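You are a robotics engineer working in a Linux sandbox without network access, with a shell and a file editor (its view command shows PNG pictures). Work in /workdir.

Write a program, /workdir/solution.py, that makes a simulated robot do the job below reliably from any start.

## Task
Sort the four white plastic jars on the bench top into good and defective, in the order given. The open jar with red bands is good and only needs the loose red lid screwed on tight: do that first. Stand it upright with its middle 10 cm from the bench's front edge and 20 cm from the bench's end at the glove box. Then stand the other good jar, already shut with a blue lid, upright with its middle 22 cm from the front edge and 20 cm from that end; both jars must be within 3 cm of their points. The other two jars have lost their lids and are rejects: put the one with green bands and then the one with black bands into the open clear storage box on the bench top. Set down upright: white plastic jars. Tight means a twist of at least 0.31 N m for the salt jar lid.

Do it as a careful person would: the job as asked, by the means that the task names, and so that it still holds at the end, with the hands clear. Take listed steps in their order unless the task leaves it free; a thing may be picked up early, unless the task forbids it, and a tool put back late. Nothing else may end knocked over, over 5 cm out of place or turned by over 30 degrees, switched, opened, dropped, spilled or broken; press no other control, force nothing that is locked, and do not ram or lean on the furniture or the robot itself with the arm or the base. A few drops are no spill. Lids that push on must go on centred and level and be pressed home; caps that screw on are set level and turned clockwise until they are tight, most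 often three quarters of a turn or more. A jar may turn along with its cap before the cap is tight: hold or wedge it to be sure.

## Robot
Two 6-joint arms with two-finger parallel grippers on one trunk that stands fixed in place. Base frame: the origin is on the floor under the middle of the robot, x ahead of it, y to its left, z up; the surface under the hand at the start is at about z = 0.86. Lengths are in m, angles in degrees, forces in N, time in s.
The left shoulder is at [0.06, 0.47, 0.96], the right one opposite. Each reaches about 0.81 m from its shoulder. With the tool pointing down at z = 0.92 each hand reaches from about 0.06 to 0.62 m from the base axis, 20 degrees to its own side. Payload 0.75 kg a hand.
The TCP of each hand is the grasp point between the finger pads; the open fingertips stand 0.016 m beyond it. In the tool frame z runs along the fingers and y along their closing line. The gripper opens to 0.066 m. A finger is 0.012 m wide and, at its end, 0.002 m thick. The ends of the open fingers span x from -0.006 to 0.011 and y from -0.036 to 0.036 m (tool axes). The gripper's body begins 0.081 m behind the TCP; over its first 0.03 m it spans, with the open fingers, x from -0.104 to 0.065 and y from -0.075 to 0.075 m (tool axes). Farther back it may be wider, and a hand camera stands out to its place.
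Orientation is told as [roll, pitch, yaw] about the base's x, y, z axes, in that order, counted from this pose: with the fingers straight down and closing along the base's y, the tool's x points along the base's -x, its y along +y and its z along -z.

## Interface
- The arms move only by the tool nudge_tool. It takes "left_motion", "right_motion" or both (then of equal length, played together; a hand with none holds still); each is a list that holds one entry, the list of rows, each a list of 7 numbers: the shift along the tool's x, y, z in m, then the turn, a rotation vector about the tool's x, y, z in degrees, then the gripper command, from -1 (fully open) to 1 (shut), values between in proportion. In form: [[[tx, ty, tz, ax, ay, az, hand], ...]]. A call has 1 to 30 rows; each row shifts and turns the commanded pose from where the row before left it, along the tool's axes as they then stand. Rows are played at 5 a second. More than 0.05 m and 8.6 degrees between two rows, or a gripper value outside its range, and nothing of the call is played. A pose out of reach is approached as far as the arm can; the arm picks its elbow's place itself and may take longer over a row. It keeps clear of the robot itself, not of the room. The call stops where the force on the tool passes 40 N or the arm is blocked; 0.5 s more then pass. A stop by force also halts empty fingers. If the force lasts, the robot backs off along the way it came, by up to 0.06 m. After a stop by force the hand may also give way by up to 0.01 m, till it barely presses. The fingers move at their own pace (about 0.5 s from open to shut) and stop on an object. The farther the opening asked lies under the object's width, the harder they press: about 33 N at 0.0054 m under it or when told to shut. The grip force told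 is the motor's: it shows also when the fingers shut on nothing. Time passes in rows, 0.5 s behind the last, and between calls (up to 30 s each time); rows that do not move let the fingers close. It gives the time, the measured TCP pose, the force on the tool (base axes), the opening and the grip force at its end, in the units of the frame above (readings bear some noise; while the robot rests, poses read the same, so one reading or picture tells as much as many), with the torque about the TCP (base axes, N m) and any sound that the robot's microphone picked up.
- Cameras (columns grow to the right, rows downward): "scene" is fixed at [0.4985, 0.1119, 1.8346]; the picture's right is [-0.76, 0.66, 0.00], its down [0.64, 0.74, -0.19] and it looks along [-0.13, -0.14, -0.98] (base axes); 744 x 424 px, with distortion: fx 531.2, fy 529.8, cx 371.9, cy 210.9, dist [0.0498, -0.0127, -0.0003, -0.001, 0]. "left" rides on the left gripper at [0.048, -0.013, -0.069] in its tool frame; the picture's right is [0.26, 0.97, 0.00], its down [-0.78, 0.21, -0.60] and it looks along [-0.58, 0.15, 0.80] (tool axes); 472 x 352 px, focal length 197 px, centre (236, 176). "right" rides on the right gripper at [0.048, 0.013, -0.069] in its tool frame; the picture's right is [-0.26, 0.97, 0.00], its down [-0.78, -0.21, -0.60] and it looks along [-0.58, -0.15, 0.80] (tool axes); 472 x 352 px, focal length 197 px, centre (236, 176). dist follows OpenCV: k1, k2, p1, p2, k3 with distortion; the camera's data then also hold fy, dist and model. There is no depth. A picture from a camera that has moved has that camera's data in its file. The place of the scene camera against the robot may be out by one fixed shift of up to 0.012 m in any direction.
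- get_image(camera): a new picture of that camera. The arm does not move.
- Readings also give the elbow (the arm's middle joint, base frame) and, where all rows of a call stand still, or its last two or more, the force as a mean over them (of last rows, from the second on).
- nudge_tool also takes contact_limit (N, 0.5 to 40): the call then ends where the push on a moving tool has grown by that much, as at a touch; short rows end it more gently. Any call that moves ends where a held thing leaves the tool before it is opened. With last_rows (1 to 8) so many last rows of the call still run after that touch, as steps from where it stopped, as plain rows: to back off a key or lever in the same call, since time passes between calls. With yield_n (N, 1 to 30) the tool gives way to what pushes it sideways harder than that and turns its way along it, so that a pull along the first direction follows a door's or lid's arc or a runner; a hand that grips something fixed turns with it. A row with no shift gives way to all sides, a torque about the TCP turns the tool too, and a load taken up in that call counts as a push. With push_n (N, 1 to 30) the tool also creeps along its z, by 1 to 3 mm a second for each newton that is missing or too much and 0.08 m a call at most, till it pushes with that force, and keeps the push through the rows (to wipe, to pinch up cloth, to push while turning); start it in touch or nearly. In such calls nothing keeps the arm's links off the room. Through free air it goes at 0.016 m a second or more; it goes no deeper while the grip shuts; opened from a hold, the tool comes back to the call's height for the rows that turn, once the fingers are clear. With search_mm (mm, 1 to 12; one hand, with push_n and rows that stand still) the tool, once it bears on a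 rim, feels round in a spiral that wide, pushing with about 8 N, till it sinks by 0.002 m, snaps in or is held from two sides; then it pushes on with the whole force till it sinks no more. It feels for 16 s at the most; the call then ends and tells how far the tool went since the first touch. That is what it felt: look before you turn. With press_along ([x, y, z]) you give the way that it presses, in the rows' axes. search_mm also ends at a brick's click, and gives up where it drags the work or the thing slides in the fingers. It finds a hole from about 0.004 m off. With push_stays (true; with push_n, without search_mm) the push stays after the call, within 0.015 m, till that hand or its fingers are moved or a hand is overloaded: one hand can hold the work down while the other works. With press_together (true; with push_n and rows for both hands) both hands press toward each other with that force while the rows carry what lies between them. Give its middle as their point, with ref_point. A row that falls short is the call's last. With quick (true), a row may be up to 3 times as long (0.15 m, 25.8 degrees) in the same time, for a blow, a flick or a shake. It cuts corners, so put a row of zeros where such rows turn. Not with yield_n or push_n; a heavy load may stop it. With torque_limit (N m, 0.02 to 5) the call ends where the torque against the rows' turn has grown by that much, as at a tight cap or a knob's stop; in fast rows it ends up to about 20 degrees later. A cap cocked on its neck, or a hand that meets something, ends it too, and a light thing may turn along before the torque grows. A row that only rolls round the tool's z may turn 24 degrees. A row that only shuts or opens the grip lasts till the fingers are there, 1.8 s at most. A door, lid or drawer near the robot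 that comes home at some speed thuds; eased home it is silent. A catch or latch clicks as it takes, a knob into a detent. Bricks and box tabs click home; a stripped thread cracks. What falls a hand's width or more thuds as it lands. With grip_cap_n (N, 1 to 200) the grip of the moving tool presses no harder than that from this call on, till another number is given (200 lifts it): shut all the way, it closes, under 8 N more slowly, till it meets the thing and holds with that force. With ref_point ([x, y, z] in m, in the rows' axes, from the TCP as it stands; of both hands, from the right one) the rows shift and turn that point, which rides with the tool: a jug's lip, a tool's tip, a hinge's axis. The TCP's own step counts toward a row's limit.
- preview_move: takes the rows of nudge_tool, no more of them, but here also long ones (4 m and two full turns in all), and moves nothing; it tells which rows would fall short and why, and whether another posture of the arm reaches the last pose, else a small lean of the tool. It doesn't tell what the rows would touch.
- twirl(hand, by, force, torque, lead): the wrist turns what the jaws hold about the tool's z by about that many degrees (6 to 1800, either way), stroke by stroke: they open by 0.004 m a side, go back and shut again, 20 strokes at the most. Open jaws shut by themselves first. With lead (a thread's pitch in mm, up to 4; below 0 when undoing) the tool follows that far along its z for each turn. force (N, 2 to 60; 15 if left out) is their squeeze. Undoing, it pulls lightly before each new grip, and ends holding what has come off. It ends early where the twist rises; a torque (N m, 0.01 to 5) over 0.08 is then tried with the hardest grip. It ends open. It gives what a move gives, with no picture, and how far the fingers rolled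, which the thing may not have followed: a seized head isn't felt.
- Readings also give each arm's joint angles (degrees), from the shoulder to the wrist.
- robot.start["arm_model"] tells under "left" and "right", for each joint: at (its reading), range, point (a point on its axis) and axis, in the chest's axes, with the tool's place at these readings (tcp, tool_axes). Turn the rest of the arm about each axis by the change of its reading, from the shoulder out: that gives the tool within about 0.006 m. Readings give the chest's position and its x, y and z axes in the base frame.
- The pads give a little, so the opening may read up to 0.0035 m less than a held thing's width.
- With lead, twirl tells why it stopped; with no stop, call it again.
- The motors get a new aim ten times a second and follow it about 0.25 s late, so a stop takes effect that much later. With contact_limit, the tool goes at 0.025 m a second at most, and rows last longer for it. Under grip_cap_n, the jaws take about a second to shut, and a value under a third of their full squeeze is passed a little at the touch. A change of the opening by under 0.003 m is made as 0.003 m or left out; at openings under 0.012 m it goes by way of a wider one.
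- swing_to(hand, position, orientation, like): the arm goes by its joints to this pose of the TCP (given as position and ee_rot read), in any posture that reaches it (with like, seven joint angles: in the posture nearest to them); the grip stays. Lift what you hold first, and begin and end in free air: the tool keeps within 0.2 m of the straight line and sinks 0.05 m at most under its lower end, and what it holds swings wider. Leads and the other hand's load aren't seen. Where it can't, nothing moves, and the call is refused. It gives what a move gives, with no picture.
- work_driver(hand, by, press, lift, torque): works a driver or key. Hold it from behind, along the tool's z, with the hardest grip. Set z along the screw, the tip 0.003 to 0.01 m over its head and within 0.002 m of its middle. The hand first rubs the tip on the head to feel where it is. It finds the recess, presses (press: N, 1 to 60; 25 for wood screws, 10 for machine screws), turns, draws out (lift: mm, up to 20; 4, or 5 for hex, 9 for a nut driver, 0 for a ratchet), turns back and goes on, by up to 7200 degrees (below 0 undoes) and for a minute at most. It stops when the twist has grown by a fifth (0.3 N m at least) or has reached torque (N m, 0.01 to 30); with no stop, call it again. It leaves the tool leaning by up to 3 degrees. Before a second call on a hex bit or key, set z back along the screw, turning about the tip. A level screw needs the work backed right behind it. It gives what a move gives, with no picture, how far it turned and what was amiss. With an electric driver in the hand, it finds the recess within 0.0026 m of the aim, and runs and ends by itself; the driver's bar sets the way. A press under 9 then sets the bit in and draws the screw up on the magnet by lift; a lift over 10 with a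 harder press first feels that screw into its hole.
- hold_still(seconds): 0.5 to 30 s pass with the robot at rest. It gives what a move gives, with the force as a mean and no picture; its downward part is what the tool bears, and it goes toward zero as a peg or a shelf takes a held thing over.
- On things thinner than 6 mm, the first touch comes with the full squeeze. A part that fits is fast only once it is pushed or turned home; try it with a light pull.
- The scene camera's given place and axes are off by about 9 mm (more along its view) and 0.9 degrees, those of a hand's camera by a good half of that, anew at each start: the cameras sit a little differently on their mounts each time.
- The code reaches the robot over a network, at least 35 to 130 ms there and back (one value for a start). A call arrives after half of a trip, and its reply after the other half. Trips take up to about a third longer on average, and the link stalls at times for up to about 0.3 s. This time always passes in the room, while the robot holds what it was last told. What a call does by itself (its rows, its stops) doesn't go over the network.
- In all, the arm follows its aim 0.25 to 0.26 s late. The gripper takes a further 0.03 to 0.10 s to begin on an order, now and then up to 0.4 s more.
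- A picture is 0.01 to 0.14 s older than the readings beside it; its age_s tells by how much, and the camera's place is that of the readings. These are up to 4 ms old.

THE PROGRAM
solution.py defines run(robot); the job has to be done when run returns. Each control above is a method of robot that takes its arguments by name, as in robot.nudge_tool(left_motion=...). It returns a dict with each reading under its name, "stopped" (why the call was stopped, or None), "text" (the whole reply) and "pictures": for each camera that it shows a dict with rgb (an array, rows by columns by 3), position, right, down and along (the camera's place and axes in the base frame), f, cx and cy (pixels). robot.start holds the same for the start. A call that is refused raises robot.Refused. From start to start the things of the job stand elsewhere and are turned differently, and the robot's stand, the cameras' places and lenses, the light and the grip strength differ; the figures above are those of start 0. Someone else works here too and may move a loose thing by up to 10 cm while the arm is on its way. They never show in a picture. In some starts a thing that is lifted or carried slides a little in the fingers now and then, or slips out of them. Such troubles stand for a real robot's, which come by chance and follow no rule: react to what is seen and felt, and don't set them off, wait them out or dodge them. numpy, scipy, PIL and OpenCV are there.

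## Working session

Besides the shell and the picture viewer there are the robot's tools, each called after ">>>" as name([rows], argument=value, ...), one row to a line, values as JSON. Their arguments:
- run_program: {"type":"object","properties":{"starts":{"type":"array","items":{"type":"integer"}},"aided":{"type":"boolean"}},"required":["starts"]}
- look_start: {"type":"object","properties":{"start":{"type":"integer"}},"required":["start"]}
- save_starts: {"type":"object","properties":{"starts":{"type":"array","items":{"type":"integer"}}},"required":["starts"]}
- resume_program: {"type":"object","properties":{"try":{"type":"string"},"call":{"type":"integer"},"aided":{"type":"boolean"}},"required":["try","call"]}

Start 0 reads:
clock: 0.0
left_position: [0.2625, 0.1243, 1.1492]
left_ee_rot: [0.6, 0.3, 0.0]
left_force: [-0.6, 0.0, -0.7]
left_ft_torque: [-0.05, -0.07, -0.01]
left_opening: 0.0659
left_grasp_force: 0.1
left_joint angles: [59.6, 12.6, 0.0, 56.0, 0.1, 112.0, 59.6]
left_elbow: [0.1221, 0.363, 1.24]
right_position: [0.2805, -0.0752, 1.1487]
right_ee_rot: [-0.6, 0.3, 0.0]
right_force: [-1.7, -3.7, -4.3]
right_ft_torque: [0.02, -0.06, 0.03]
right_opening: 0.0659
right_grasp_force: 0.0
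right_joint angles: [60.8, 29.1, 0.0, 29.7, 0.0, 121.9, 60.8]
right_elbow: [0.156, -0.2971, 1.193]
chest position: [0.0, 0.0, 0.9601]
chest axes: [[1.0, 0.0, 0.0], [0.0, 1.0, 0.0], [0.0, 0.0, 1.0]]
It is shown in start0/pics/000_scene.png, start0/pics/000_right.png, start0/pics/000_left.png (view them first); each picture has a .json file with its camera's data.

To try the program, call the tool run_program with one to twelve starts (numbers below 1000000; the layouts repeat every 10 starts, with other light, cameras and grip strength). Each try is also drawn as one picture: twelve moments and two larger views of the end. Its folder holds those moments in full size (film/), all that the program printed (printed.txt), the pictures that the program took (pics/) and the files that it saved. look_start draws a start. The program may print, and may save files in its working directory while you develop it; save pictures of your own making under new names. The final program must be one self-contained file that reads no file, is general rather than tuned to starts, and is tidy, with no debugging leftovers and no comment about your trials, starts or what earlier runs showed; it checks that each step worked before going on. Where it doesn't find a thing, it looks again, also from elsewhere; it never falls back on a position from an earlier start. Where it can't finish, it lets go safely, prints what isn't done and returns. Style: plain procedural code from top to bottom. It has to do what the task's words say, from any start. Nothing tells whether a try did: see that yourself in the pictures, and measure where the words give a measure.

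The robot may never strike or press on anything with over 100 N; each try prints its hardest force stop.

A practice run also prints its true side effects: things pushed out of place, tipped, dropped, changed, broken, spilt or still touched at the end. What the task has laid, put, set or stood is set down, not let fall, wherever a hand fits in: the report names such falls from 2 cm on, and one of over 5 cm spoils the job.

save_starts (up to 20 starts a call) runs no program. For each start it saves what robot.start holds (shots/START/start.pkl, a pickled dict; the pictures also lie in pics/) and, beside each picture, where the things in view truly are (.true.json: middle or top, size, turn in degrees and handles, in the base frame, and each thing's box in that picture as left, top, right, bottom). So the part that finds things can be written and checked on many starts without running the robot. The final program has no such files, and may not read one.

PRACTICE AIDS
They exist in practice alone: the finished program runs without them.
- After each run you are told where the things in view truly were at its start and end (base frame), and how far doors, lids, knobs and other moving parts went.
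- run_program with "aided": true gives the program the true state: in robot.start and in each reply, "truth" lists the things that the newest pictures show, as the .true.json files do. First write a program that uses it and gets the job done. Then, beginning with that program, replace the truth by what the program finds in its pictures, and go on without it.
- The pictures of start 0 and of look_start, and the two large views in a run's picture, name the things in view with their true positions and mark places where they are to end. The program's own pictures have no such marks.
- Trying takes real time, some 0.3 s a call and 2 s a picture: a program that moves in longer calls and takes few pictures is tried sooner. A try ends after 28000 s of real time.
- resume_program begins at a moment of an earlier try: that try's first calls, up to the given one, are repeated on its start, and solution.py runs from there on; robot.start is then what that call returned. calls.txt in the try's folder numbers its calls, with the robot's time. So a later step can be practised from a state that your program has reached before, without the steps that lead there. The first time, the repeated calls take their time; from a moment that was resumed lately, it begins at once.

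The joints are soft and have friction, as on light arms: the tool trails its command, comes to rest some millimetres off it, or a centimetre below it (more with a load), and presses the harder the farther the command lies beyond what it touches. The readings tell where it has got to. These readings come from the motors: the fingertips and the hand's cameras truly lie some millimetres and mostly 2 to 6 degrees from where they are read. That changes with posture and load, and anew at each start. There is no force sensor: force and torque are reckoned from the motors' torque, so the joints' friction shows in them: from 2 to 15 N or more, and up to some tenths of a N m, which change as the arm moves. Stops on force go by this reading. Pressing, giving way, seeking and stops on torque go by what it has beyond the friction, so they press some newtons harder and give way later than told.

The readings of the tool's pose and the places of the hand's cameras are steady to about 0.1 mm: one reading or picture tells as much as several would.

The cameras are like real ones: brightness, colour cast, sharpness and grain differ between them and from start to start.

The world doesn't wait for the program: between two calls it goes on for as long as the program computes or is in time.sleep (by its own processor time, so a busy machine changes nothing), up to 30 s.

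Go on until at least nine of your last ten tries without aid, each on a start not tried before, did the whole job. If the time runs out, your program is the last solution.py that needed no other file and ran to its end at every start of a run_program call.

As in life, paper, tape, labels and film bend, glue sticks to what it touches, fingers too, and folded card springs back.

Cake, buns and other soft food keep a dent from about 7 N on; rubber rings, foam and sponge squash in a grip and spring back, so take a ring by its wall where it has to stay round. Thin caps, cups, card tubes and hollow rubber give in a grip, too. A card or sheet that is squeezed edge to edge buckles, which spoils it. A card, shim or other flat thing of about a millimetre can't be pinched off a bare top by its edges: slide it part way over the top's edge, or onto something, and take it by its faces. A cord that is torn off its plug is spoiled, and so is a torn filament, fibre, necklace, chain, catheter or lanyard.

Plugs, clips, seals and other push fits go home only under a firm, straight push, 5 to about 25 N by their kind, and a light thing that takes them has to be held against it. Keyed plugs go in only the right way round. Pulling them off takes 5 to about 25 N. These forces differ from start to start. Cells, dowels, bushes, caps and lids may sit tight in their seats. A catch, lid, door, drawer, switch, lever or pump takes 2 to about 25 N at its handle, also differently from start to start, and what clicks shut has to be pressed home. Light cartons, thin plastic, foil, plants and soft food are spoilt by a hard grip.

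```bash
cd /workdir; ls -laR . | head -50; cat start0/pics/*.json; nproc; free -g; python3 -c "import sys, numpy, scipy, cv2, PIL; print(sys.version, numpy.__version__, scipy.__version__, cv2.__version__)"
```

```text
.:
total 16
drwxr-xr-x  4 agent agent 4096 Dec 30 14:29 .
drwxr-xr-x 22 root  root  4096 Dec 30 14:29 ..
drwxr-xr-x  2 agent agent 4096 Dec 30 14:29 pics
drwxr-xr-x  3 agent agent 4096 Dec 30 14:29 start0

./pics:
total 8
drwxr-xr-x 2 agent agent 4096 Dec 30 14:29 .
drwxr-xr-x 4 agent agent 4096 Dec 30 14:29 ..

./start0:
total 12
drwxr-xr-x 3 agent agent 4096 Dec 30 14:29 .
drwxr-xr-x 4 agent agent 4096 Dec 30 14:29 ..
drwxr-xr-x 2 agent agent 4096 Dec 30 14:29 pics

./start0/pics:
total 948
drwxr-xr-x 2 agent agent   4096 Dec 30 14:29 .
drwxr-xr-x 3 agent agent   4096 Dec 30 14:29 ..
-rw-r--r-- 1 agent agent    197 Jan  1  1970 000_left.json
-rw-r--r-- 1 agent agent 254845 Jan  1  1970 000_left.png
-rw-r--r-- 1 agent agent    199 Jan  1  1970 000_right.json
-rw-r--r-- 1 agent agent 269676 Jan  1  1970 000_right.png
-rw-r--r-- 1 agent agent    275 Jan  1  1970 000_scene.json
-rw-r--r-- 1 agent agent 418663 Jan  1  1970 000_scene.png
{"position": [0.2145, 0.1109, 1.2192], "right": [-0.2564, 0.9665, 0.0109], "down": [0.7793, 0.2001, 0.594], "along": [0.5718, 0.1609, -0.8044], "f": 196.9, "cx": 236.0, "cy": 176.0, "age_s": 0.015}{"position": [0.2338, -0.0624, 1.2178], "right": [0.255, 0.9669, -0.0118], "down": [0.779, -0.1982, 0.5948], "along": [0.5728, -0.1609, -0.8037], "f": 196.9, "cx": 236.0, "cy": 176.0, "age_s": 0.016}{"position": [0.4985, 0.1119, 1.8346], "right": [-0.7551, 0.6556, 0.0], "down": [0.6435, 0.7413, -0.1908], "along": [-0.1251, -0.144, -0.9816], "f": 531.2, "cx": 371.9, "cy": 210.9, "fy": 529.8, "dist": [0.0498, -0.0127, -0.0003, -0.001,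 0], "model": "radial", "age_s": 0.09}2
               total        used        free      shared  buff/cache   available
Mem:               3           0           3           0           0           3
Swap:              0           0           0
3.13.15 (main, Aug  5 2026, 12:25:43) [GCC 15.3.0] 2.3.5 1.16.1 4.12.0
```

View /workdir/start0/pics/000_scene.png

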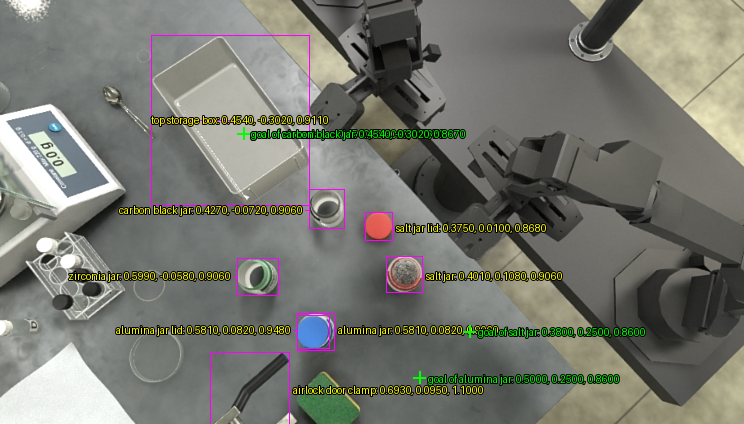

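View /workdir/start0/pics/000_left.png

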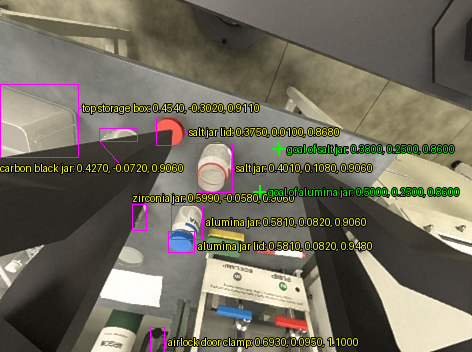

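View /workdir/start0/pics/000_right.png

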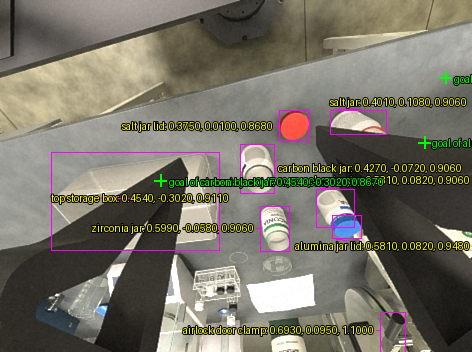

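>>> save_starts(starts=[0,1,2,3,4,5,6,7,8,9,10,11,12,13,14,15,16,17,18,19])

```text
shots/0: start.pkl, pics/000_scene.true.json, pics/000_right.true.json, pics/000_left.true.json
shots/1: start.pkl, pics/000_scene.true.json, pics/000_right.true.json, pics/000_left.true.json
shots/2: start.pkl, pics/000_scene.true.json, pics/000_right.true.json, pics/000_left.true.json
shots/3: start.pkl, pics/000_scene.true.json, pics/000_right.true.json, pics/000_left.true.json
shots/4: start.pkl, pics/000_scene.true.json, pics/000_right.true.json, pics/000_left.true.json
shots/5: start.pkl, pics/000_scene.true.json, pics/000_right.true.json, pics/000_left.true.json
shots/6: start.pkl, pics/000_scene.true.json, pics/000_right.true.json, pics/000_left.true.json
shots/7: start.pkl, pics/000_scene.true.json, pics/000_right.true.json, pics/000_left.true.json
shots/8: start.pkl, pics/000_scene.true.json, pics/000_right.true.json, pics/000_left.true.json
shots/9: start.pkl, pics/000_scene.true.json, pics/000_right.true.json, pics/000_left.true.json
shots/10: start.pkl, pics/000_scene.true.json, pics/000_right.true.json, pics/000_left.true.json
shots/11: start.pkl, pics/000_scene.true.json, pics/000_right.true.json, pics/000_left.true.json
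shots/12: start.pkl, pics/000_scene.true.json, pics/000_right.true.json, pics/000_left.true.json
shots/13: start.pkl, pics/000_scene.true.json, pics/000_right.true.json, pics/000_left.true.json
shots/14: start.pkl, pics/000_scene.true.json, pics/000_right.true.json, pics/000_left.true.json
shots/15: start.pkl, pics/000_scene.true.json, pics/000_right.true.json, pics/000_left.true.json
shots/16: start.pkl, pics/000_scene.true.json, pics/000_right.true.json, pics/000_left.true.json
shots/17: start.pkl, pics/000_scene.true.json, pics/000_right.true.json, pics/000_left.true.json
shots/18: start.pkl, pics/000_scene.true.json, pics/000_right.true.json, pics/000_left.true.json
shots/19: start.pkl, pics/000_scene.true.json, pics/000_right.true.json, pics/000_left.true.json
```

>>> look_start(start=1)

```text
clock: 0.0
left_position: [0.2944, 0.1976, 1.1496]
left_ee_rot: [0.5, 0.4, -0.1]
left_force: [0.1, 0.1, 0.4]
left_ft_torque: [-0.04, -0.03, -0.01]
left_opening: 0.0659
left_grasp_force: 0.0
left_joint angles: [49.3, 3.3, 0.0, 68.6, 0.0, 108.8, 49.2]
left_elbow: [0.1099, 0.4119, 1.2562]
right_position: [0.2777, -0.0849, 1.1485]
right_ee_rot: [-0.6, 0.3, 0.0]
right_force: [0.1, 0.6, 0.7]
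right_ft_torque: [-0.06, 0.06, 0.03]
right_opening: 0.0659
right_grasp_force: 0.0
right_joint angles: [60.5, 24.9, 0.0, 37.0, 0.0, 118.8, 60.5]
right_elbow: [0.1489, -0.313, 1.207]
chest position: [-0.0001, -0.0001, 0.9601]
chest axes: [[1.0, -0.0002, 0.0], [0.0002, 1.0, 0.0], [0.0, 0.0, 1.0]]
pictures: runs/002_start1/pics/000_scene.png, runs/002_start1/pics/000_right.png, runs/002_start1/pics/000_left.png
```

```bash
cd /workdir; ls -R shots/0; cat shots/0/pics/000_scene.true.json; echo; python3 -c "
import pickle
d=pickle.load(open('shots/0/start.pkl','rb'))
for k,v in d.items():
    if k=='pictures':
        for c,p in v.items():
            print(c,{a:(b if a!='rgb' else b.shape) for a,b in p.items()})
    else: print(k,':',v)
"
```

```text
shots/0:
pics
start.pkl

shots/0/pics:
000_left.json
000_left.png
000_left.true.json
000_right.json
000_right.png
000_right.true.json
000_scene.json
000_scene.png
000_scene.true.json
{"time_s": 0.0, "things": [{"name": "salt jar", "centre": [0.401, 0.108, 0.906], "size": [0.06, 0.06, 0.093], "yaw": 127.0, "tilt": 0, "foot_top_z": [0.86, 0.953], "box": [386, 256, 422, 292]}, {"name": "front strip of the bench", "top": [0.42, -0.6, 0.86], "size": [2.0, 0.24], "yaw": -90.0}, {"name": "alumina jar", "centre": [0.581, 0.082, 0.906], "size": [0.06, 0.06, 0.093], "yaw": -171.0, "tilt": 0, "foot_top_z": [0.86, 0.953], "box": [297, 313, 334, 350]}, {"name": "zirconia jar", "centre": [0.599, -0.058, 0.906], "size": [0.06, 0.06, 0.093], "yaw": -111.0, "tilt": 0, "foot_top_z": [0.86, 0.953], "box": [237, 258, 278, 295]}, {"name": "top storage box", "centre": [0.454, -0.302, 0.911], "size": [0.149, 0.262, 0.103], "yaw": 176.0, "tilt": 0, "foot_top_z": [0.86, 0.963], "box": [151, 35, 309, 205]}, {"name": "carbon black jar", "centre": [0.427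, -0.072, 0.906], "size": [0.06, 0.06, 0.093], "yaw": 33.0, "tilt": 0, "foot_top_z": [0.86, 0.953], "box": [309, 189, 344, 228]}, {"name": "salt jar lid", "centre": [0.375, 0.01, 0.868], "size": [0.051, 0.051, 0.016], "yaw": -90.0, "tilt": 0, "foot_top_z": [0.86, 0.876], "box": [365, 212, 392, 240]}, {"name": "alumina jar lid", "centre": [0.581, 0.082, 0.948], "size": [0.051, 0.051, 0.016], "yaw": -171.0, "tilt": 0, "foot_top_z": [0.94, 0.956], "box": [297, 315, 329, 348]}, {"name": "airlock door clamp", "centre": [0.693, 0.095, 1.1], "handles": [[0.645, 0.09, 1.1]], "moves": "turns", "axis": [0.0, 1.0, 0.0], "pivot": [0.715, 0.1, 1.1], "now": -0.0, "shut_open": [0.0, 90.0], "box": [210, 352, 289, 427]}]}
stopped : None
text : clock: 0.0
left_position: [0.2625, 0.1243, 1.1492]
left_ee_rot: [0.6, 0.3, 0.0]
left_force: [-0.6, 0.0, -0.7]
left_ft_torque: [-0.05, -0.07, -0.01]
left_opening: 0.0659
left_grasp_force: 0.1
left_joint angles: [59.6, 12.6, 0.0, 56.0, 0.1, 112.0, 59.6]
left_elbow: [0.1221, 0.363, 1.24]
right_position: [0.2805, -0.0752, 1.1487]
right_ee_rot: [-0.6, 0.3, 0.0]
right_force: [-1.7, -3.7, -4.3]
right_ft_torque: [0.02, -0.06, 0.03]
right_opening: 0.0659
right_grasp_force: 0.0
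right_joint angles: [60.8, 29.1, 0.0, 29.7, 0.0, 121.9, 60.8]
right_elbow: [0.156, -0.2971, 1.193]
chest position: [0.0, 0.0, 0.9601]
chest axes: [[1.0, 0.0, 0.0], [0.0, 1.0, 0.0], [0.0, 0.0, 1.0]]
clock : 0.0
left_position : [0.2625, 0.1243, 1.1492]
left_ee_rot : [0.6, 0.3, 0.0]
left_force : [-0.6, 0.0, -0.7]
left_ft_torque : [-0.05, -0.07, -0.01]
left_opening : 0.0659
left_grasp_force : 0.1
left_joint angles : [59.6, 12.6, 0.0, 56.0, 0.1, 112.0, 59.6]
left_elbow : [0.1221, 0.363, 1.24]
right_position : [0.2805, -0.0752, 1.1487]
right_ee_rot : [-0.6, 0.3, 0.0]
right_force : [-1.7, -3.7, -4.3]
right_ft_torque : [0.02, -0.06, 0.03]
right_opening : 0.0659
right_grasp_force : 0.0
right_joint angles : [60.8, 29.1, 0.0, 29.7, 0.0, 121.9, 60.8]
right_elbow : [0.156, -0.2971, 1.193]
chest position : [0.0, 0.0, 0.9601]
chest axes : [[1.0, 0.0, 0.0], [0.0, 1.0, 0.0], [0.0, 0.0, 1.0]]
scene {'position': array([0.4985, 0.1119, 1.8346]), 'right': array([-0.7551,  0.6556,  0.    ]), 'down': array([ 0.6435,  0.7413, -0.1908]), 'along': array([-0.1251, -0.144 , -0.9816]), 'f': 531.2, 'cx': 371.9, 'cy': 210.9, 'fy': 529.8, 'dist': array([ 0.0498, -0.0127, -0.0003, -0.001 ,  0.    ]), 'model': 'radial', 'age_s': 0.09, 'rgb': (424, 744, 3)}
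right {'position': array([ 0.2338, -0.0624,  1.2178]), 'right': array([ 0.255 ,  0.9669, -0.0118]), 'down': array([ 0.779 , -0.1982,  0.5948]), 'along': array([ 0.5728, -0.1609, -0.8037]), 'f': 196.9, 'cx': 236.0, 'cy': 176.0, 'age_s': 0.016, 'rgb': (352, 472, 3)}
left {'position': array([0.2145, 0.1109, 1.2192]), 'right': array([-0.2564,  0.9665,  0.0109]), 'down': array([0.7793, 0.2001, 0.594 ]), 'along': array([ 0.5718,  0.1609, -0.8044]), 'f': 196.9, 'cx': 236.0, 'cy': 176.0, 'age_s': 0.015, 'rgb': (352, 472, 3)}
arm_model : {'left': {'at': [59.62, 12.6, 0.0, 56.05, 0.06, 112.03, 59.6], 'range': [[-175.0, 175.0], [-104.0, 70.0], [0.0, 0.0], [2.0, 178.0], [-175.0, 175.0], [-105.0, 126.0], [-175.0, 175.0]], 'point': [[0.06, 0.47, -0.048], [0.06, 0.47, 0.0], [0.06, 0.47, 0.0], [0.1225, 0.3634, 0.2798], [0.2167, 0.2027, 0.3526], [0.2638, 0.1223, 0.389], [0.2631, 0.1234, 0.2843]], 'axis': [[0.0, 0.0, -1.0], [0.8627, 0.5057, 0.0], [0.0, 0.0, 0.0], [0.8627, 0.5057, 0.0], [-0.471, 0.8035, -0.3641], [0.8629, 0.5053, -0.001], [0.0069, -0.0098, 0.9999]], 'slides': [False, False, False, False, False, False, False], 'tcp': [0.2625, 0.1243, 0.1893], 'tool_axes': [[-1.0, 0.0, 0.0061], [0.0001, 1.0, 0.0098], [-0.0061, 0.0098, -0.9999]]}, 'right': {'at': [60.82, 29.09, 0.0, 29.73, 0.0, 121.88, 60.76], 'range': [[-175.0, 175.0], [-104.0, 70.0], [0.0, 0.0], [2.0, 178.0], [-175.0, 175.0], [-105.0, 126.0], [-175.0, 175.0]], 'point': [[0.06, -0.47, -0.0481], [0.06, -0.47, 0.0], [0.06, -0.47, 0.0], [0.1565, -0.2972, 0.2332], [0.2399, -0.1478, 0.3368], [0.2816, -0.0731, 0.3885], [0.281, -0.0742, 0.2838]], 'axis': [[0.0, 0.0, 1.0], [-0.8731, 0.4876, 0.0], [0.0, 0.0, 0.0], [-0.8731, 0.4876, 0.0], [0.4171, 0.7469, 0.5178], [-0.8731, 0.4876, 0.0], [-0.0059, -0.0105, -0.9999]], 'slides': [False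, False, False, False, False, False, False], 'tcp': [0.2805, -0.0752, 0.1888], 'tool_axes': [[-1.0, -0.0002, 0.0051], [-0.0002, 0.9999, -0.0105], [-0.0051, -0.0105, -0.9999]]}}
```

View /workdir/runs/002_start1/pics/000_scene.png

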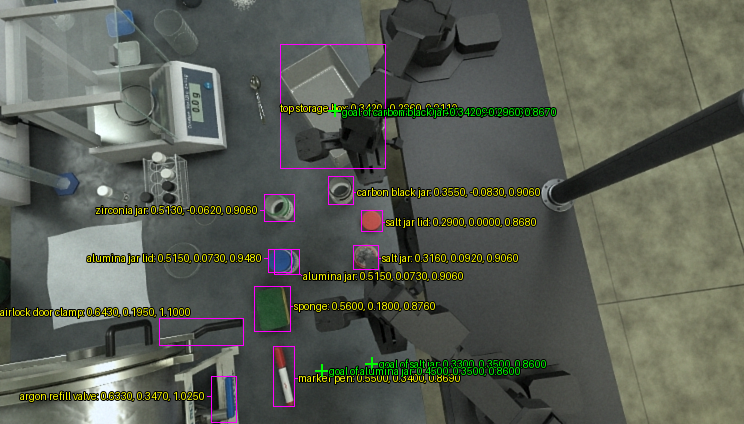

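```bash
cd /workdir; mkdir -p tmp; cat > sheet.py <<'E'
import pickle,sys,cv2,numpy as np,json
def load(s): return pickle.load(open(f'shots/{s}/start.pkl','rb'))
if __name__=='__main__':
    for name,ss in [('a',range(0,6)),('b',range(6,12)),('c',range(12,18))]:
        ims=[]
        for s in ss:
            im=load(s)['pictures']['scene']['rgb'][:,:,::-1].copy()
            cv2.putText(im,str(s),(10,30),0,1,(0,255,255),2)
            ims.append(im)
        rows=[np.hstack(ims[i:i+2]) for i in range(0,6,2)]
        cv2.imwrite(f'tmp/sheet_{name}.png',np.vstack(rows))
    for s in range(20):
        d=load(s); p=d['pictures']['scene']
        print(s,'cam',p['position'],p['along'],p['f'],p['rgb'].shape, 'L',d['left_position'],'R',d['right_position'])
        T={}
        for c in ['scene','left','right']:
            for t in json.load(open(f'shots/{s}/pics/000_{c}.true.json'))['things']:
                T[t['name']]=t
        for n,t in T.items():
            print('    ',n,t.get('centre',t.get('top')),t.get('size'),t.get('yaw'))
E
python3 sheet.py | head -150
```

```text
0 cam [0.4985 0.1119 1.8346] [-0.1251 -0.144  -0.9816] 531.2 (424, 744, 3) L [0.2625, 0.1243, 1.1492] R [0.2805, -0.0752, 1.1487]
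     salt jar [0.401, 0.108, 0.906] [0.06, 0.06, 0.093] 127.0
     front strip of the bench [0.42, -0.6, 0.86] [2.0, 0.24] -90.0
     alumina jar [0.581, 0.082, 0.906] [0.06, 0.06, 0.093] -171.0
     zirconia jar [0.599, -0.058, 0.906] [0.06, 0.06, 0.093] -111.0
     top storage box [0.454, -0.302, 0.911] [0.149, 0.262, 0.103] 176.0
     carbon black jar [0.427, -0.072, 0.906] [0.06, 0.06, 0.093] 33.0
     salt jar lid [0.375, 0.01, 0.868] [0.051, 0.051, 0.016] -90.0
     alumina jar lid [0.581, 0.082, 0.948] [0.051, 0.051, 0.016] -171.0
     airlock door clamp [0.693, 0.095, 1.1] None None
1 cam [0.3096 0.1506 1.8995] [-0.0221 -0.1643 -0.9862] 410.1 (424, 744, 3) L [0.2944, 0.1976, 1.1496] R [0.2777, -0.0849, 1.1485]
     salt jar [0.316, 0.092, 0.906] [0.06, 0.06, 0.093] -176.0
     front strip of the bench [0.37, -0.5, 0.86] [2.0, 0.24] -90.0
     alumina jar [0.515, 0.073, 0.906] [0.06, 0.06, 0.093] -114.0
     zirconia jar [0.513, -0.062, 0.906] [0.06, 0.06, 0.093] -71.0
     top storage box [0.342, -0.296, 0.911] [0.149, 0.262, 0.103] 24.0
     carbon black jar [0.355, -0.083, 0.906] [0.06, 0.06, 0.093] -105.0
     salt jar lid [0.29, 0.0, 0.868] [0.051, 0.051, 0.016] -90.0
     alumina jar lid [0.515, 0.073, 0.948] [0.051, 0.051, 0.016] -114.0
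     airlock door clamp [0.643, 0.195, 1.1] None None
     sponge [0.56, 0.18, 0.876] None None
     argon refill valve [0.633, 0.347, 1.025] None None
     marker pen [0.55, 0.34, 0.869] [0.135, 0.02, 0.018] -82.0
2 cam [ 0.5689 -0.1892  1.8908] [-0.2526  0.0826 -0.964 ] 506.1 (424, 744, 3) L [0.2655, 0.1171, 1.1491] R [0.2642, -0.1208, 1.1492]
     salt jar [0.38, 0.015, 0.906] [0.06, 0.06, 0.093] -90.0
     front strip of the bench [0.42, -0.6, 0.86] [2.0, 0.24] -90.0
     alumina jar [0.552, -0.022, 0.906] [0.06, 0.06, 0.093] 55.0
     zirconia jar [0.538, -0.147, 0.906] [0.06, 0.06, 0.093] -94.0
     top storage box [0.412, -0.4, 0.911] [0.149, 0.262, 0.103] 9.0
     carbon black jar [0.396, -0.16, 0.906] [0.06, 0.06, 0.093] 7.0
     salt jar lid [0.34, -0.065, 0.868] [0.051, 0.051, 0.016] -90.0
     alumina jar lid [0.552, -0.022, 0.948] [0.051, 0.051, 0.016] 55.0
     airlock door clamp [0.693, 0.095, 1.1] None None
     sponge [0.61, 0.115, 0.876] None None
3 cam [ 0.5869 -0.2724  1.8358] [-0.1996  0.2334 -0.9517] 395.7 (424, 744, 3) L [0.2601, 0.1293, 1.1494] R [0.279, -0.0816, 1.1488]
     salt jar [0.385, 0.126, 0.906] [0.06, 0.06, 0.093] 118.0
     front strip of the bench [0.42, -0.55, 0.86] [2.0, 0.24] -90.0
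     alumina jar [0.541, 0.096, 0.906] [0.06, 0.06, 0.093] -33.0
     zirconia jar [0.537, -0.053, 0.906] [0.06, 0.06, 0.093] -177.0
     top storage box [0.396, -0.299, 0.911] [0.149, 0.262, 0.103] 109.0
     carbon black jar [0.382, -0.084, 0.906] [0.06, 0.06, 0.093] -130.0
     salt jar lid [0.34, 0.027, 0.868] [0.051, 0.051, 0.016] -90.0
     alumina jar lid [0.541, 0.096, 0.948] [0.051, 0.051, 0.016] -33.0
     airlock door clamp [0.693, 0.145, 1.1] None None
4 cam [ 0.5303 -0.3646  1.8437] [-0.1804  0.2526 -0.9506] 383.7 (424, 744, 3) L [0.2736, 0.0985, 1.149] R [0.256, -0.136, 1.1492]
     salt jar [0.348, 0.051, 0.906] [0.06, 0.06, 0.093] -4.0
     front strip of the bench [0.37, -0.6, 0.86] [2.0, 0.24] -90.0
     alumina jar [0.513, 0.028, 0.906] [0.06, 0.06, 0.093] -12.0
     zirconia jar [0.498, -0.108, 0.906] [0.06, 0.06, 0.093] -78.0
     top storage box [0.333, -0.363, 0.911] [0.149, 0.262, 0.103] -144.0
     carbon black jar [0.35, -0.146, 0.906] [0.06, 0.06, 0.093] -90.0
     salt jar lid [0.29, -0.046, 0.868] [0.051, 0.051, 0.016] -90.0
     alumina jar lid [0.513, 0.028, 0.948] [0.051, 0.051, 0.016] -12.0
     airlock door clamp [0.643, 0.095, 1.1] None None
     sponge [0.56, 0.134, 0.876] None None
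     argon refill valve [0.633, 0.247, 1.025] None None
     marker pen [0.55, 0.294, 0.869] [0.135, 0.02, 0.018] -82.0
5 cam [ 0.6368 -0.2334  1.8155] [-0.3083  0.1839 -0.9334] 439.3 (424, 744, 3) L [0.2602, 0.1297, 1.1715] R [0.2785, -0.082, 1.1488]
     salt jar [0.395, 0.095, 0.906] [0.06, 0.06, 0.093] 139.0
     front strip of the bench [0.37, -0.6, 0.86] [2.0, 0.24] -90.0
     alumina jar [0.575, 0.072, 0.906] [0.06, 0.06, 0.093] -127.0
     zirconia jar [0.576, -0.071, 0.906] [0.06, 0.06, 0.093] -153.0
     top storage box [0.377, -0.314, 0.911] [0.149, 0.262, 0.103] -24.0
     carbon black jar [0.399, -0.092, 0.906] [0.06, 0.06, 0.093] 127.0
     salt jar lid [0.348, 0.01, 0.868] [0.051, 0.051, 0.016] -90.0
     alumina jar lid [0.575, 0.072, 0.948] [0.051, 0.051, 0.016] -127.0
     airlock door clamp [0.643, 0.095, 1.1] None None
     argon refill valve [0.633, 0.247, 1.025] None None
6 cam [0.7491 0.1415 1.9716] [-0.3125 -0.1356 -0.9402] 532.0 (424, 744, 3) L [0.3005, 0.4701, 1.1583] R [0.3013, -0.1868, 1.15]
     salt jar [0.465, -0.029, 0.906] [0.06, 0.06, 0.093] 161.0
     front strip of the bench [0.52, -0.6, 0.86] [2.0, 0.24] -90.0
     alumina jar [0.654, -0.064, 0.906] [0.06, 0.06, 0.093] 149.0
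     zirconia jar [0.683, -0.2, 0.906] [0.06, 0.06, 0.093] -48.0
     top storage box [0.501, -0.414, 0.911] [0.149, 0.262, 0.103] -53.0
     carbon black jar [0.49, -0.224, 0.906] [0.06, 0.06, 0.093] -174.0
     salt jar lid [0.44, -0.117, 0.868] [0.051, 0.051, 0.016] -90.0
     near right rubber glove sleeve [0.274, 0.879, 1.167] None None
     alumina jar lid [0.654, -0.064, 0.948] [0.051, 0.051, 0.016] 149.0
7 cam [ 0.3471 -0.2125  1.8989] [ 0.026   0.2538 -0.9669] 565.6 (424, 744, 3) L [0.2688, 0.2313, 1.1505] R [0.3007, -0.4694, 1.1578]
     salt jar [0.431, 0.19, 0.906] [0.06, 0.06, 0.093] 25.0
     front strip of the bench [0.37, -0.5, 0.86] [2.0, 0.24] -90.0
     alumina jar [0.609, 0.154, 0.906] [0.06, 0.06, 0.093] -14.0
     zirconia jar [0.584, 0.044, 0.906] [0.06, 0.06, 0.093] -127.0
     top storage box [0.428, -0.154, 0.911] [0.149, 0.262, 0.103] 80.0
     carbon black jar [0.441, 0.022, 0.906] [0.06, 0.06, 0.093] 106.0
     salt jar lid [0.385, 0.11, 0.868] [0.051, 0.051, 0.016] -90.0
     airlock door clamp [0.643, 0.195, 1.1] None None
     teaspoon [0.54, -0.37, 0.867] [0.14, 0.029, 0.014] -86.0
     alumina jar lid [0.609, 0.154, 0.948] [0.051, 0.051, 0.016] -14.0
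     argon refill valve [0.633, 0.347, 1.025] None None
     balance tare button [0.652, -0.4, 0.917] None None
8 cam [ 0.3447 -0.2716  1.8857] [ 0.0262  0.2541 -0.9668] 448.1 (424, 744, 3) L [0.2772, 0.2213, 1.1505] R [0.3006, -0.4706, 1.1585]
     salt jar [0.42, 0.195, 0.906] [0.06, 0.06, 0.093] 80.0
     front strip of the bench [0.37, -0.5, 0.86] [2.0, 0.24] -90.0
     alumina jar [0.592, 0.177, 0.906] [0.06, 0.06, 0.093] 118.0
     zirconia jar [0.625, 0.019, 0.906] [0.06, 0.06, 0.093] -156.0
     top storage box [0.355, -0.239, 0.911] [0.149, 0.262, 0.103] -3.0
     carbon black jar [0.443, 0.008, 0.906] [0.06, 0.06, 0.093] -99.0
     salt jar lid [0.376, 0.11, 0.868] [0.051, 0.051, 0.016] -90.0
     airlock door clamp [0.643, 0.195, 1.1] None None
     alumina jar lid [0.592, 0.177, 0.948] [0.051, 0.051, 0.016] 118.0
     teaspoon [0.54, -0.37, 0.867] [0.14, 0.029, 0.014] -86.0
     argon refill valve [0.633, 0.347, 1.025] None None
     balance tare button [0.652, -0.4, 0.917] None None
9 cam [0.4273 0.0296 1.8653] [-0.1603 -0.0337 -0.9865] 521.3 (424, 744, 3) L [0.2987, 0.19, 1.1497] R [0.2812, -0.0724, 1.1488]
     salt jar [0.344, 0.125, 0.906] [0.06, 0.06, 0.093] 82.0
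     front strip of the bench [0.37, -0.5, 0.86] [2.0, 0.24] -90.0
     alumina jar [0.522, 0.091, 0.906] [0.06, 0.06, 0.093] -101.0
     zirconia jar [0.519, -0.036, 0.906] [0.06, 0.06, 0.093] 43.0
     top storage box [0.367, -0.199, 0.911] [0.149, 0.262, 0.103] -80.0
     carbon black jar [0.35, -0.029, 0.906] [0.06, 0.06, 0.093] -8.0
     salt jar lid [0.29, 0.044, 0.868] [0.051, 0.051, 0.016] -90.0
     alumina jar lid [0.522, 0.091, 0.948] [0.051, 0.051, 0.016] -101.0
     airlock door clamp [0.643, 0.195, 1.1] None None
     sponge [0.56, 0.224, 0.876] None None
     argon refill valve [0.633, 0.347, 1.025] None None
     marker pen [0.55, 0.384, 0.869] [0.135, 0.02, 0.018] -82.0
     box lamp button [0.657, 0.347, 0.925] None None
10 cam [ 0.5847 -0.0582  1.8432] [-0.2316 -0.0541 -0.9713] 546.6 (424, 744, 3) L [0.303, 0.1839, 1.1496] R [0.2762, -0.0894, 1.1487]
     salt jar [0.401, 0.108, 0.906] [0.06, 0.06, 0.093] 127.0
     front strip of the bench [0.42, -0.6, 0.86] [2.0, 0.24] -90.0
     alumina jar [0.581, 0.082, 0.906] [0.06, 0.06, 0.093] -171.0
     zirconia jar [0.599, -0.058, 0.906] [0.06, 0.06, 0.093] -111.0
     top storage box [0.454, -0.302, 0.911] [0.149, 0.262, 0.103] 176.0
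     carbon black jar [0.427, -0.072, 0.906] [0.06, 0.06, 0.093] 33.0
     salt jar lid [0.375, 0.01, 0.868] [0.051, 0.051, 0.016] -90.0
     alumina jar lid [0.581, 0.082, 0.948] [0.051, 0.051, 0.016] -171.0
     airlock door clamp [0.693, 0.095, 1.1] None None
     argon refill valve [0.683, 0.247, 1.025] None None
     sponge [0.645, 0.19, 0.876] None None
11 cam [ 0.3717 -0.0327  1.9296] [-0.1105 -0.019  -0.9937] 511.8 (424, 744, 3) L [0.287, 0.208, 1.1498] R [0.3007, -0.47, 1.158]
     salt jar [0.316, 0.092, 0.906] [0.06, 0.06, 0.093] -176.0
     front strip of the bench [0.37, -0.5, 0.86] [2.0, 0.24] -90.0
     alumina jar [0.515, 0.073, 0.906] [0.06, 0.06, 0.093] -114.0
     zirconia jar [0.513, -0.062, 0.906] [0.06, 0.06, 0.093] -71.0
     top storage box [0.342, -0.296, 0.911] [0.149, 0.262, 0.103] 24.0
     carbon black jar [0.355, -0.083, 0.906] [0.06, 0.06, 0.093] -105.0
     alumina jar lid [0.515, 0.073, 0.948] [0.051, 0.051, 0.016] -114.0
     salt jar lid [0.29, 0.0, 0.868] [0.051, 0.051, 0.016] -90.0
     airlock door clamp [0.643, 0.195, 1.1] None None
     sponge [0.56, 0.18, 0.876] None None
     teaspoon [0.54, -0.37, 0.867] [0.14, 0.029, 0.014] -86.0
     argon refill valve [0.633, 0.347, 1.025] None None
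     marker pen [0.55, 0.34, 0.869] [0.135, 0.02, 0.018] -82.0
     balance tare button [0.652, -0.4, 0.917] None None
12 cam [ 0.5654 -0.3403  1.8701] [-0.1429  0.2189 -0.9652] 382.8 (424, 744, 3) L [0.28, 0.0778, 1.1487] R [0.265, -0.1189, 1.1493]
     salt jar [0.38, 0.015, 0.906] [0.06, 0.06, 0.093] -90.0
     front strip of the bench [0.42, -0.6, 0.86] [2.0, 0.24] -90.0
     alumina jar [0.552, -0.022, 0.906] [0.06, 0.06, 0.093] 55.0
     zirconia jar [0.538, -0.147, 0.906] [0.06, 0.06, 0.093] -94.0Exception ignored on flushing sys.stdout:
BrokenPipeError: [Errno 32] Broken pipe
```

View /workdir/tmp/sheet_a.png

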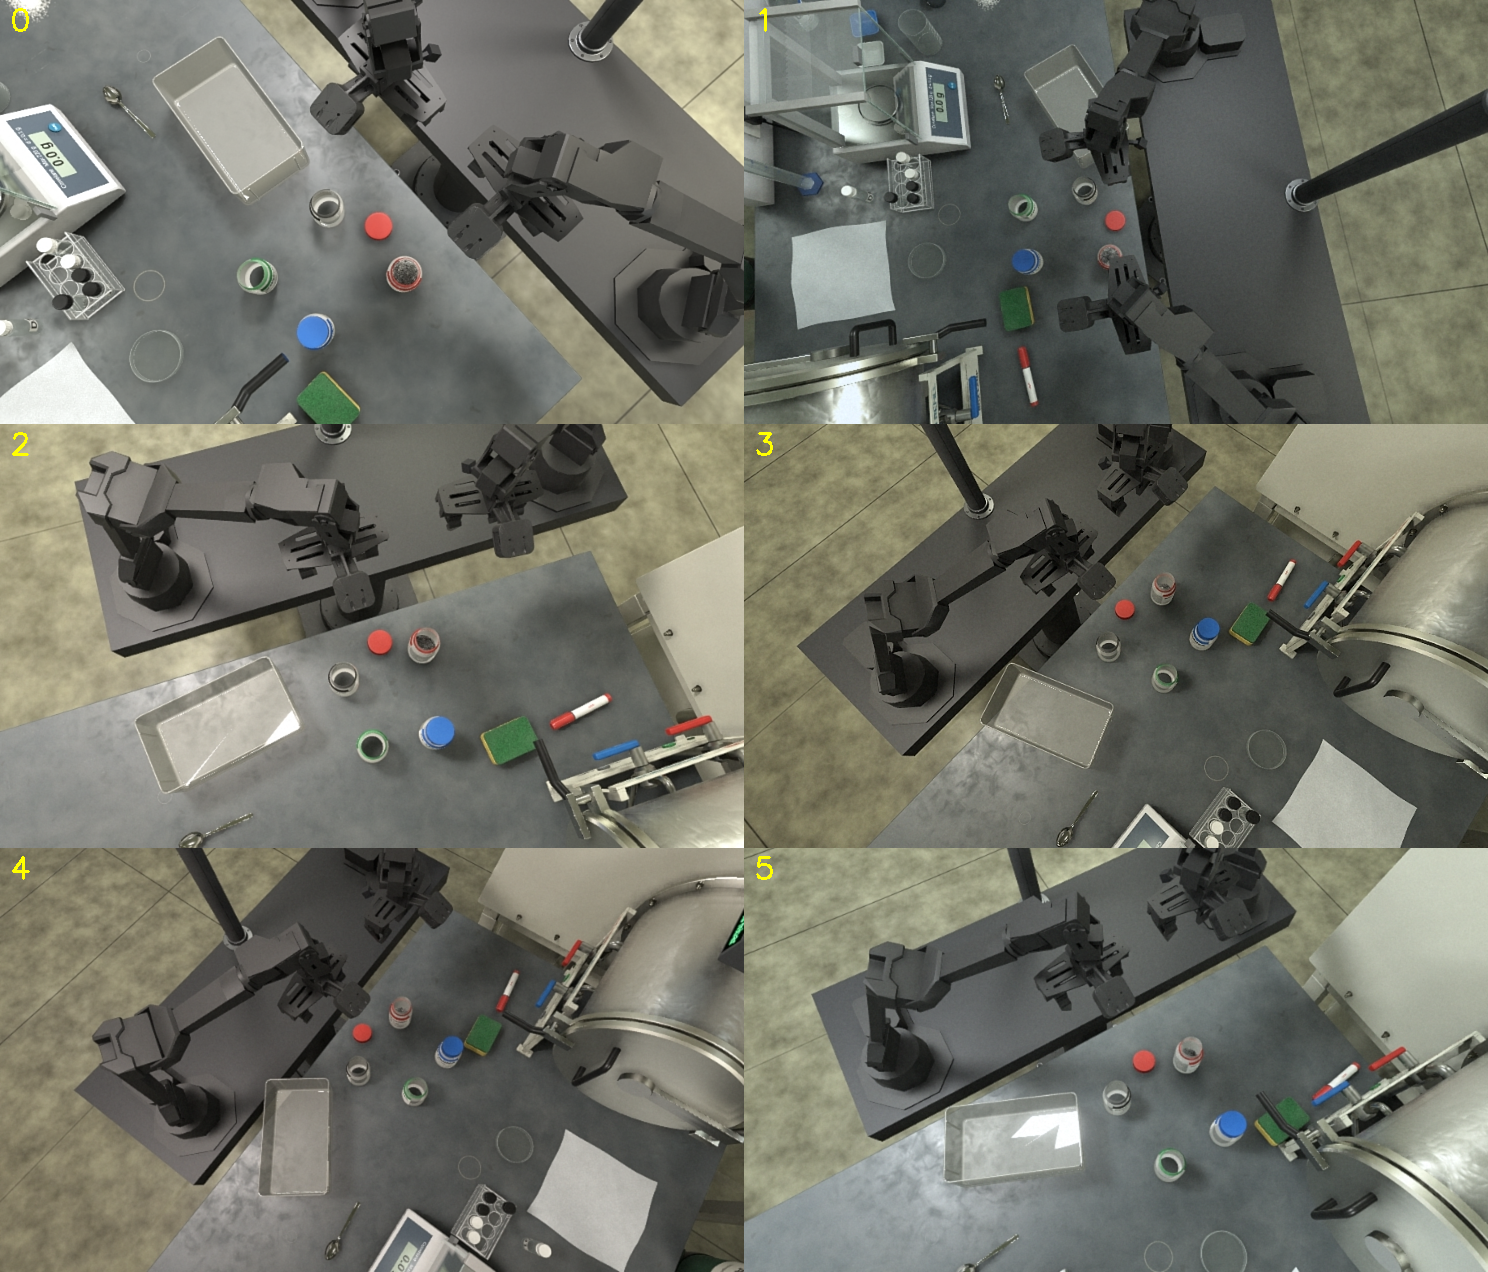

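View /workdir/tmp/sheet_b.png

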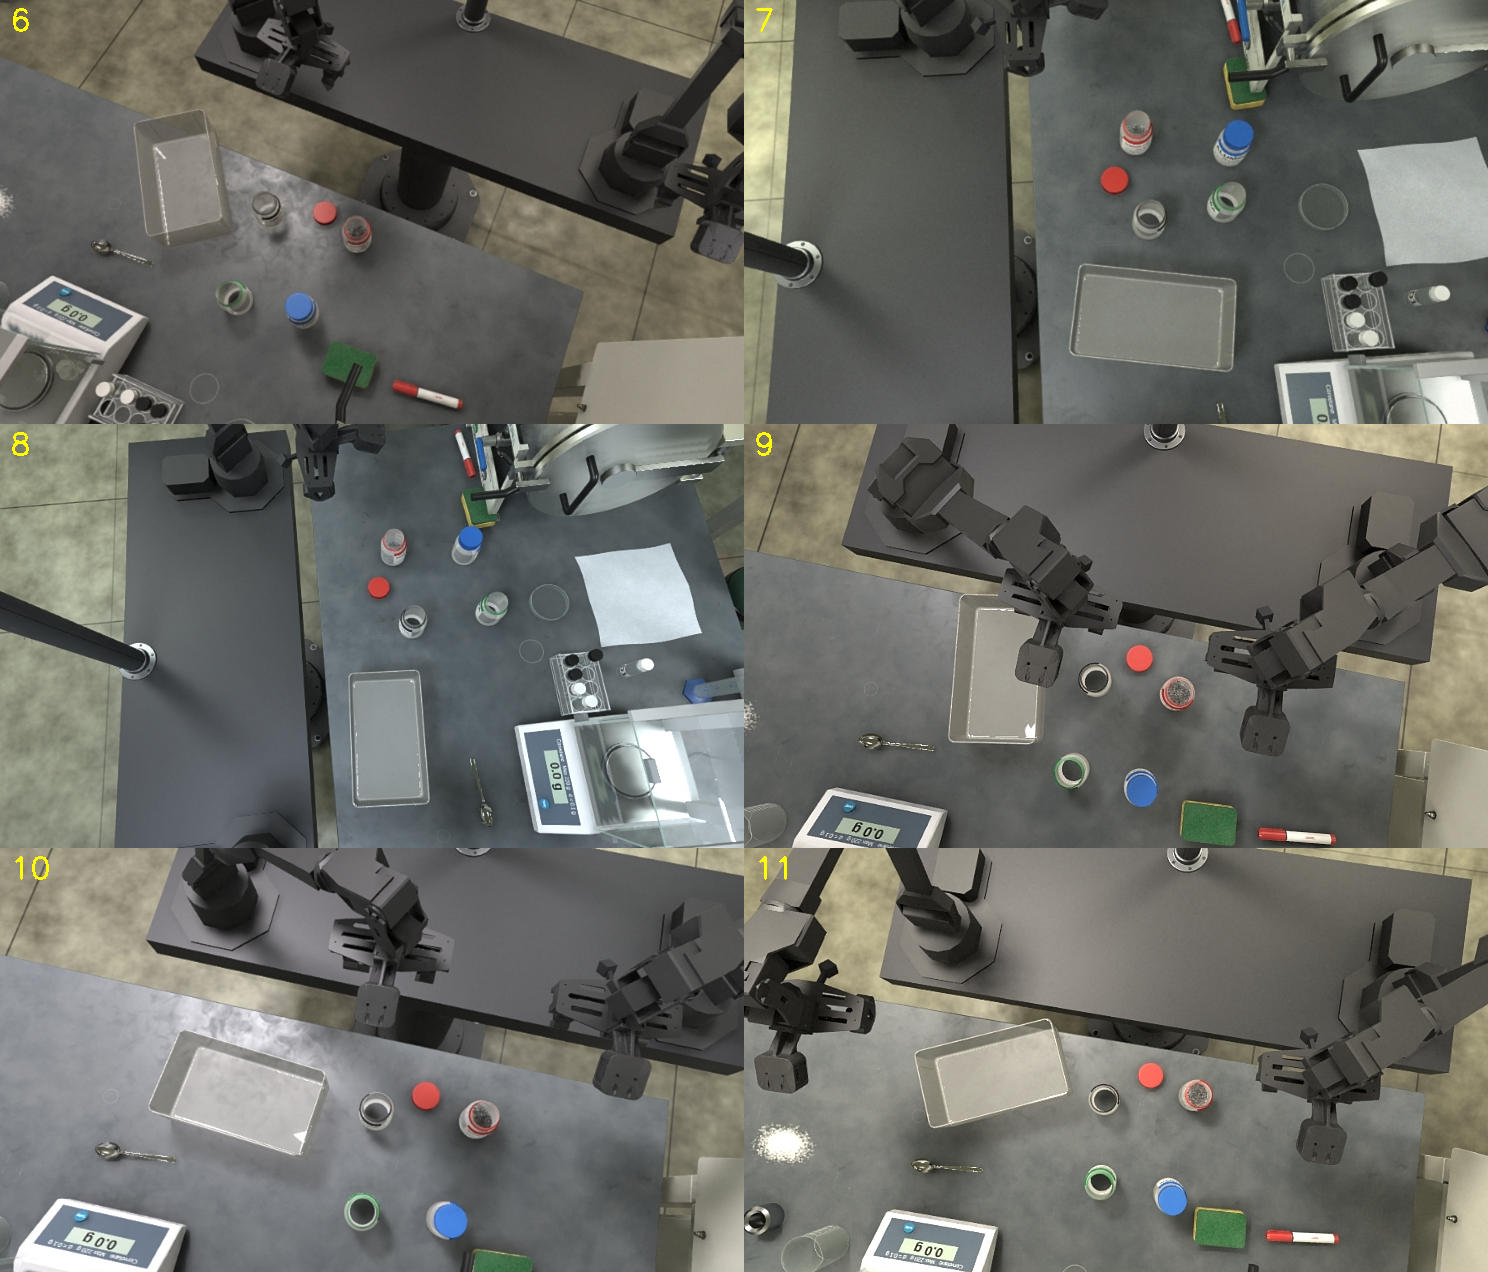

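```bash
cd /workdir; python3 - <<'E'
from sheet import *
ims=[]
for s in [0,1,6]:
    d=load(s)
    ims.append(np.hstack([cv2.resize(d['pictures'][c]['rgb'][:,:,::-1],None,fx=1.5,fy=1.5,interpolation=cv2.INTER_CUBIC) for c in ['left','right']]))
cv2.imwrite('tmp/h.png',np.vstack(ims))
for s in range(20):
    d=load(s); print(s,d['pictures']['left']['f'],d['pictures']['right']['f'],d['pictures']['left']['rgb'].shape,d['pictures']['scene'].get('dist'), list(d['pictures']['left'].keys()) if s==0 else '')
E
cat shots/0/pics/000_left.true.json
```

```text
0 196.9 196.9 (352, 472, 3) [ 0.0498 -0.0127 -0.0003 -0.001   0.    ] ['position', 'right', 'down', 'along', 'f', 'cx', 'cy', 'age_s', 'rgb']
1 196.9 196.9 (352, 472, 3) [ 0.0498 -0.0127 -0.0003 -0.001   0.    ] 
2 196.9 196.9 (352, 472, 3) [ 0.0498 -0.0127 -0.0003 -0.001   0.    ] 
3 196.9 196.9 (352, 472, 3) [ 0.0498 -0.0127 -0.0003 -0.001   0.    ] 
4 196.9 196.9 (352, 472, 3) [ 0.0498 -0.0127 -0.0003 -0.001   0.    ] 
5 196.9 196.9 (352, 472, 3) [ 0.0498 -0.0127 -0.0003 -0.001   0.    ] 
6 196.9 196.9 (352, 472, 3) [ 0.0498 -0.0127 -0.0003 -0.001   0.    ] 
7 196.9 196.9 (352, 472, 3) [ 0.0498 -0.0127 -0.0003 -0.001   0.    ] 
8 196.9 196.9 (352, 472, 3) [ 0.0498 -0.0127 -0.0003 -0.001   0.    ] 
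9 196.9 196.9 (352, 472, 3) [ 0.0498 -0.0127 -0.0003 -0.001   0.    ] 
10 196.9 196.9 (352, 472, 3) [ 0.0498 -0.0127 -0.0003 -0.001   0.    ] 
11 196.9 196.9 (352, 472, 3) [ 0.0498 -0.0127 -0.0003 -0.001   0.    ] 
12 196.9 196.9 (352, 472, 3) [ 0.0498 -0.0127 -0.0003 -0.001   0.    ] 
13 196.9 196.9 (352, 472, 3) [ 0.0498 -0.0127 -0.0003 -0.001   0.    ] 
14 196.9 196.9 (352, 472, 3) [ 0.0498 -0.0127 -0.0003 -0.001   0.    ] 
15 196.9 196.9 (352, 472, 3) [ 0.0498 -0.0127 -0.0003 -0.001   0.    ] 
16 196.9 196.9 (352, 472, 3) [ 0.0498 -0.0127 -0.0003 -0.001   0.    ] 
17 196.9 196.9 (352, 472, 3) [ 0.0498 -0.0127 -0.0003 -0.001   0.    ] 
18 196.9 196.9 (352, 472, 3) [ 0.0498 -0.0127 -0.0003 -0.001   0.    ] 
19 196.9 196.9 (352, 472, 3) [ 0.0498 -0.0127 -0.0003 -0.001   0.    ] 
{"time_s": 0.0, "things": [{"name": "salt jar", "centre": [0.401, 0.108, 0.906], "size": [0.06, 0.06, 0.093], "yaw": 127.0, "tilt": 0, "foot_top_z": [0.86, 0.953], "box": [197, 143, 232, 192]}, {"name": "front strip of the bench", "top": [0.42, -0.6, 0.86], "size": [2.0, 0.24], "yaw": -90.0}, {"name": "alumina jar", "centre": [0.581, 0.082, 0.906], "size": [0.06, 0.06, 0.093], "yaw": -171.0, "tilt": 0, "foot_top_z": [0.86, 0.953], "box": [171, 205, 202, 239]}, {"name": "zirconia jar", "centre": [0.599, -0.058, 0.906], "size": [0.06, 0.06, 0.093], "yaw": -111.0, "tilt": 0, "foot_top_z": [0.86, 0.953], "box": [132, 204, 146, 230]}, {"name": "top storage box", "centre": [0.454, -0.302, 0.911], "size": [0.149, 0.262, 0.103], "yaw": 176.0, "tilt": 0, "foot_top_z": [0.86, 0.963], "box": [0, 84, 78, 157]}, {"name": "carbon black jar", "centre": [0.427, -0.072, 0.906], "size": [0.06, 0.06, 0.093], "yaw": 33.0, "tilt": 0, "foot_top_z": [0.86, 0.953], "box": [99, 128, 137, 141]}, {"name": "salt jar lid",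 "centre": [0.375, 0.01, 0.868], "size": [0.051, 0.051, 0.016], "yaw": -90.0, "tilt": 0, "foot_top_z": [0.86, 0.876], "box": [156, 117, 185, 145]}, {"name": "alumina jar lid", "centre": [0.581, 0.082, 0.948], "size": [0.051, 0.051, 0.016], "yaw": -171.0, "tilt": 0, "foot_top_z": [0.94, 0.956], "box": [168, 231, 194, 252]}, {"name": "airlock door clamp", "centre": [0.693, 0.095, 1.1], "handles": [[0.645, 0.09, 1.1]], "moves": "turns", "axis": [0.0, 1.0, 0.0], "pivot": [0.715, 0.1, 1.1], "now": -0.0, "shut_open": [0.0, 90.0], "box": [150, 327, 164, 352]}]}
```

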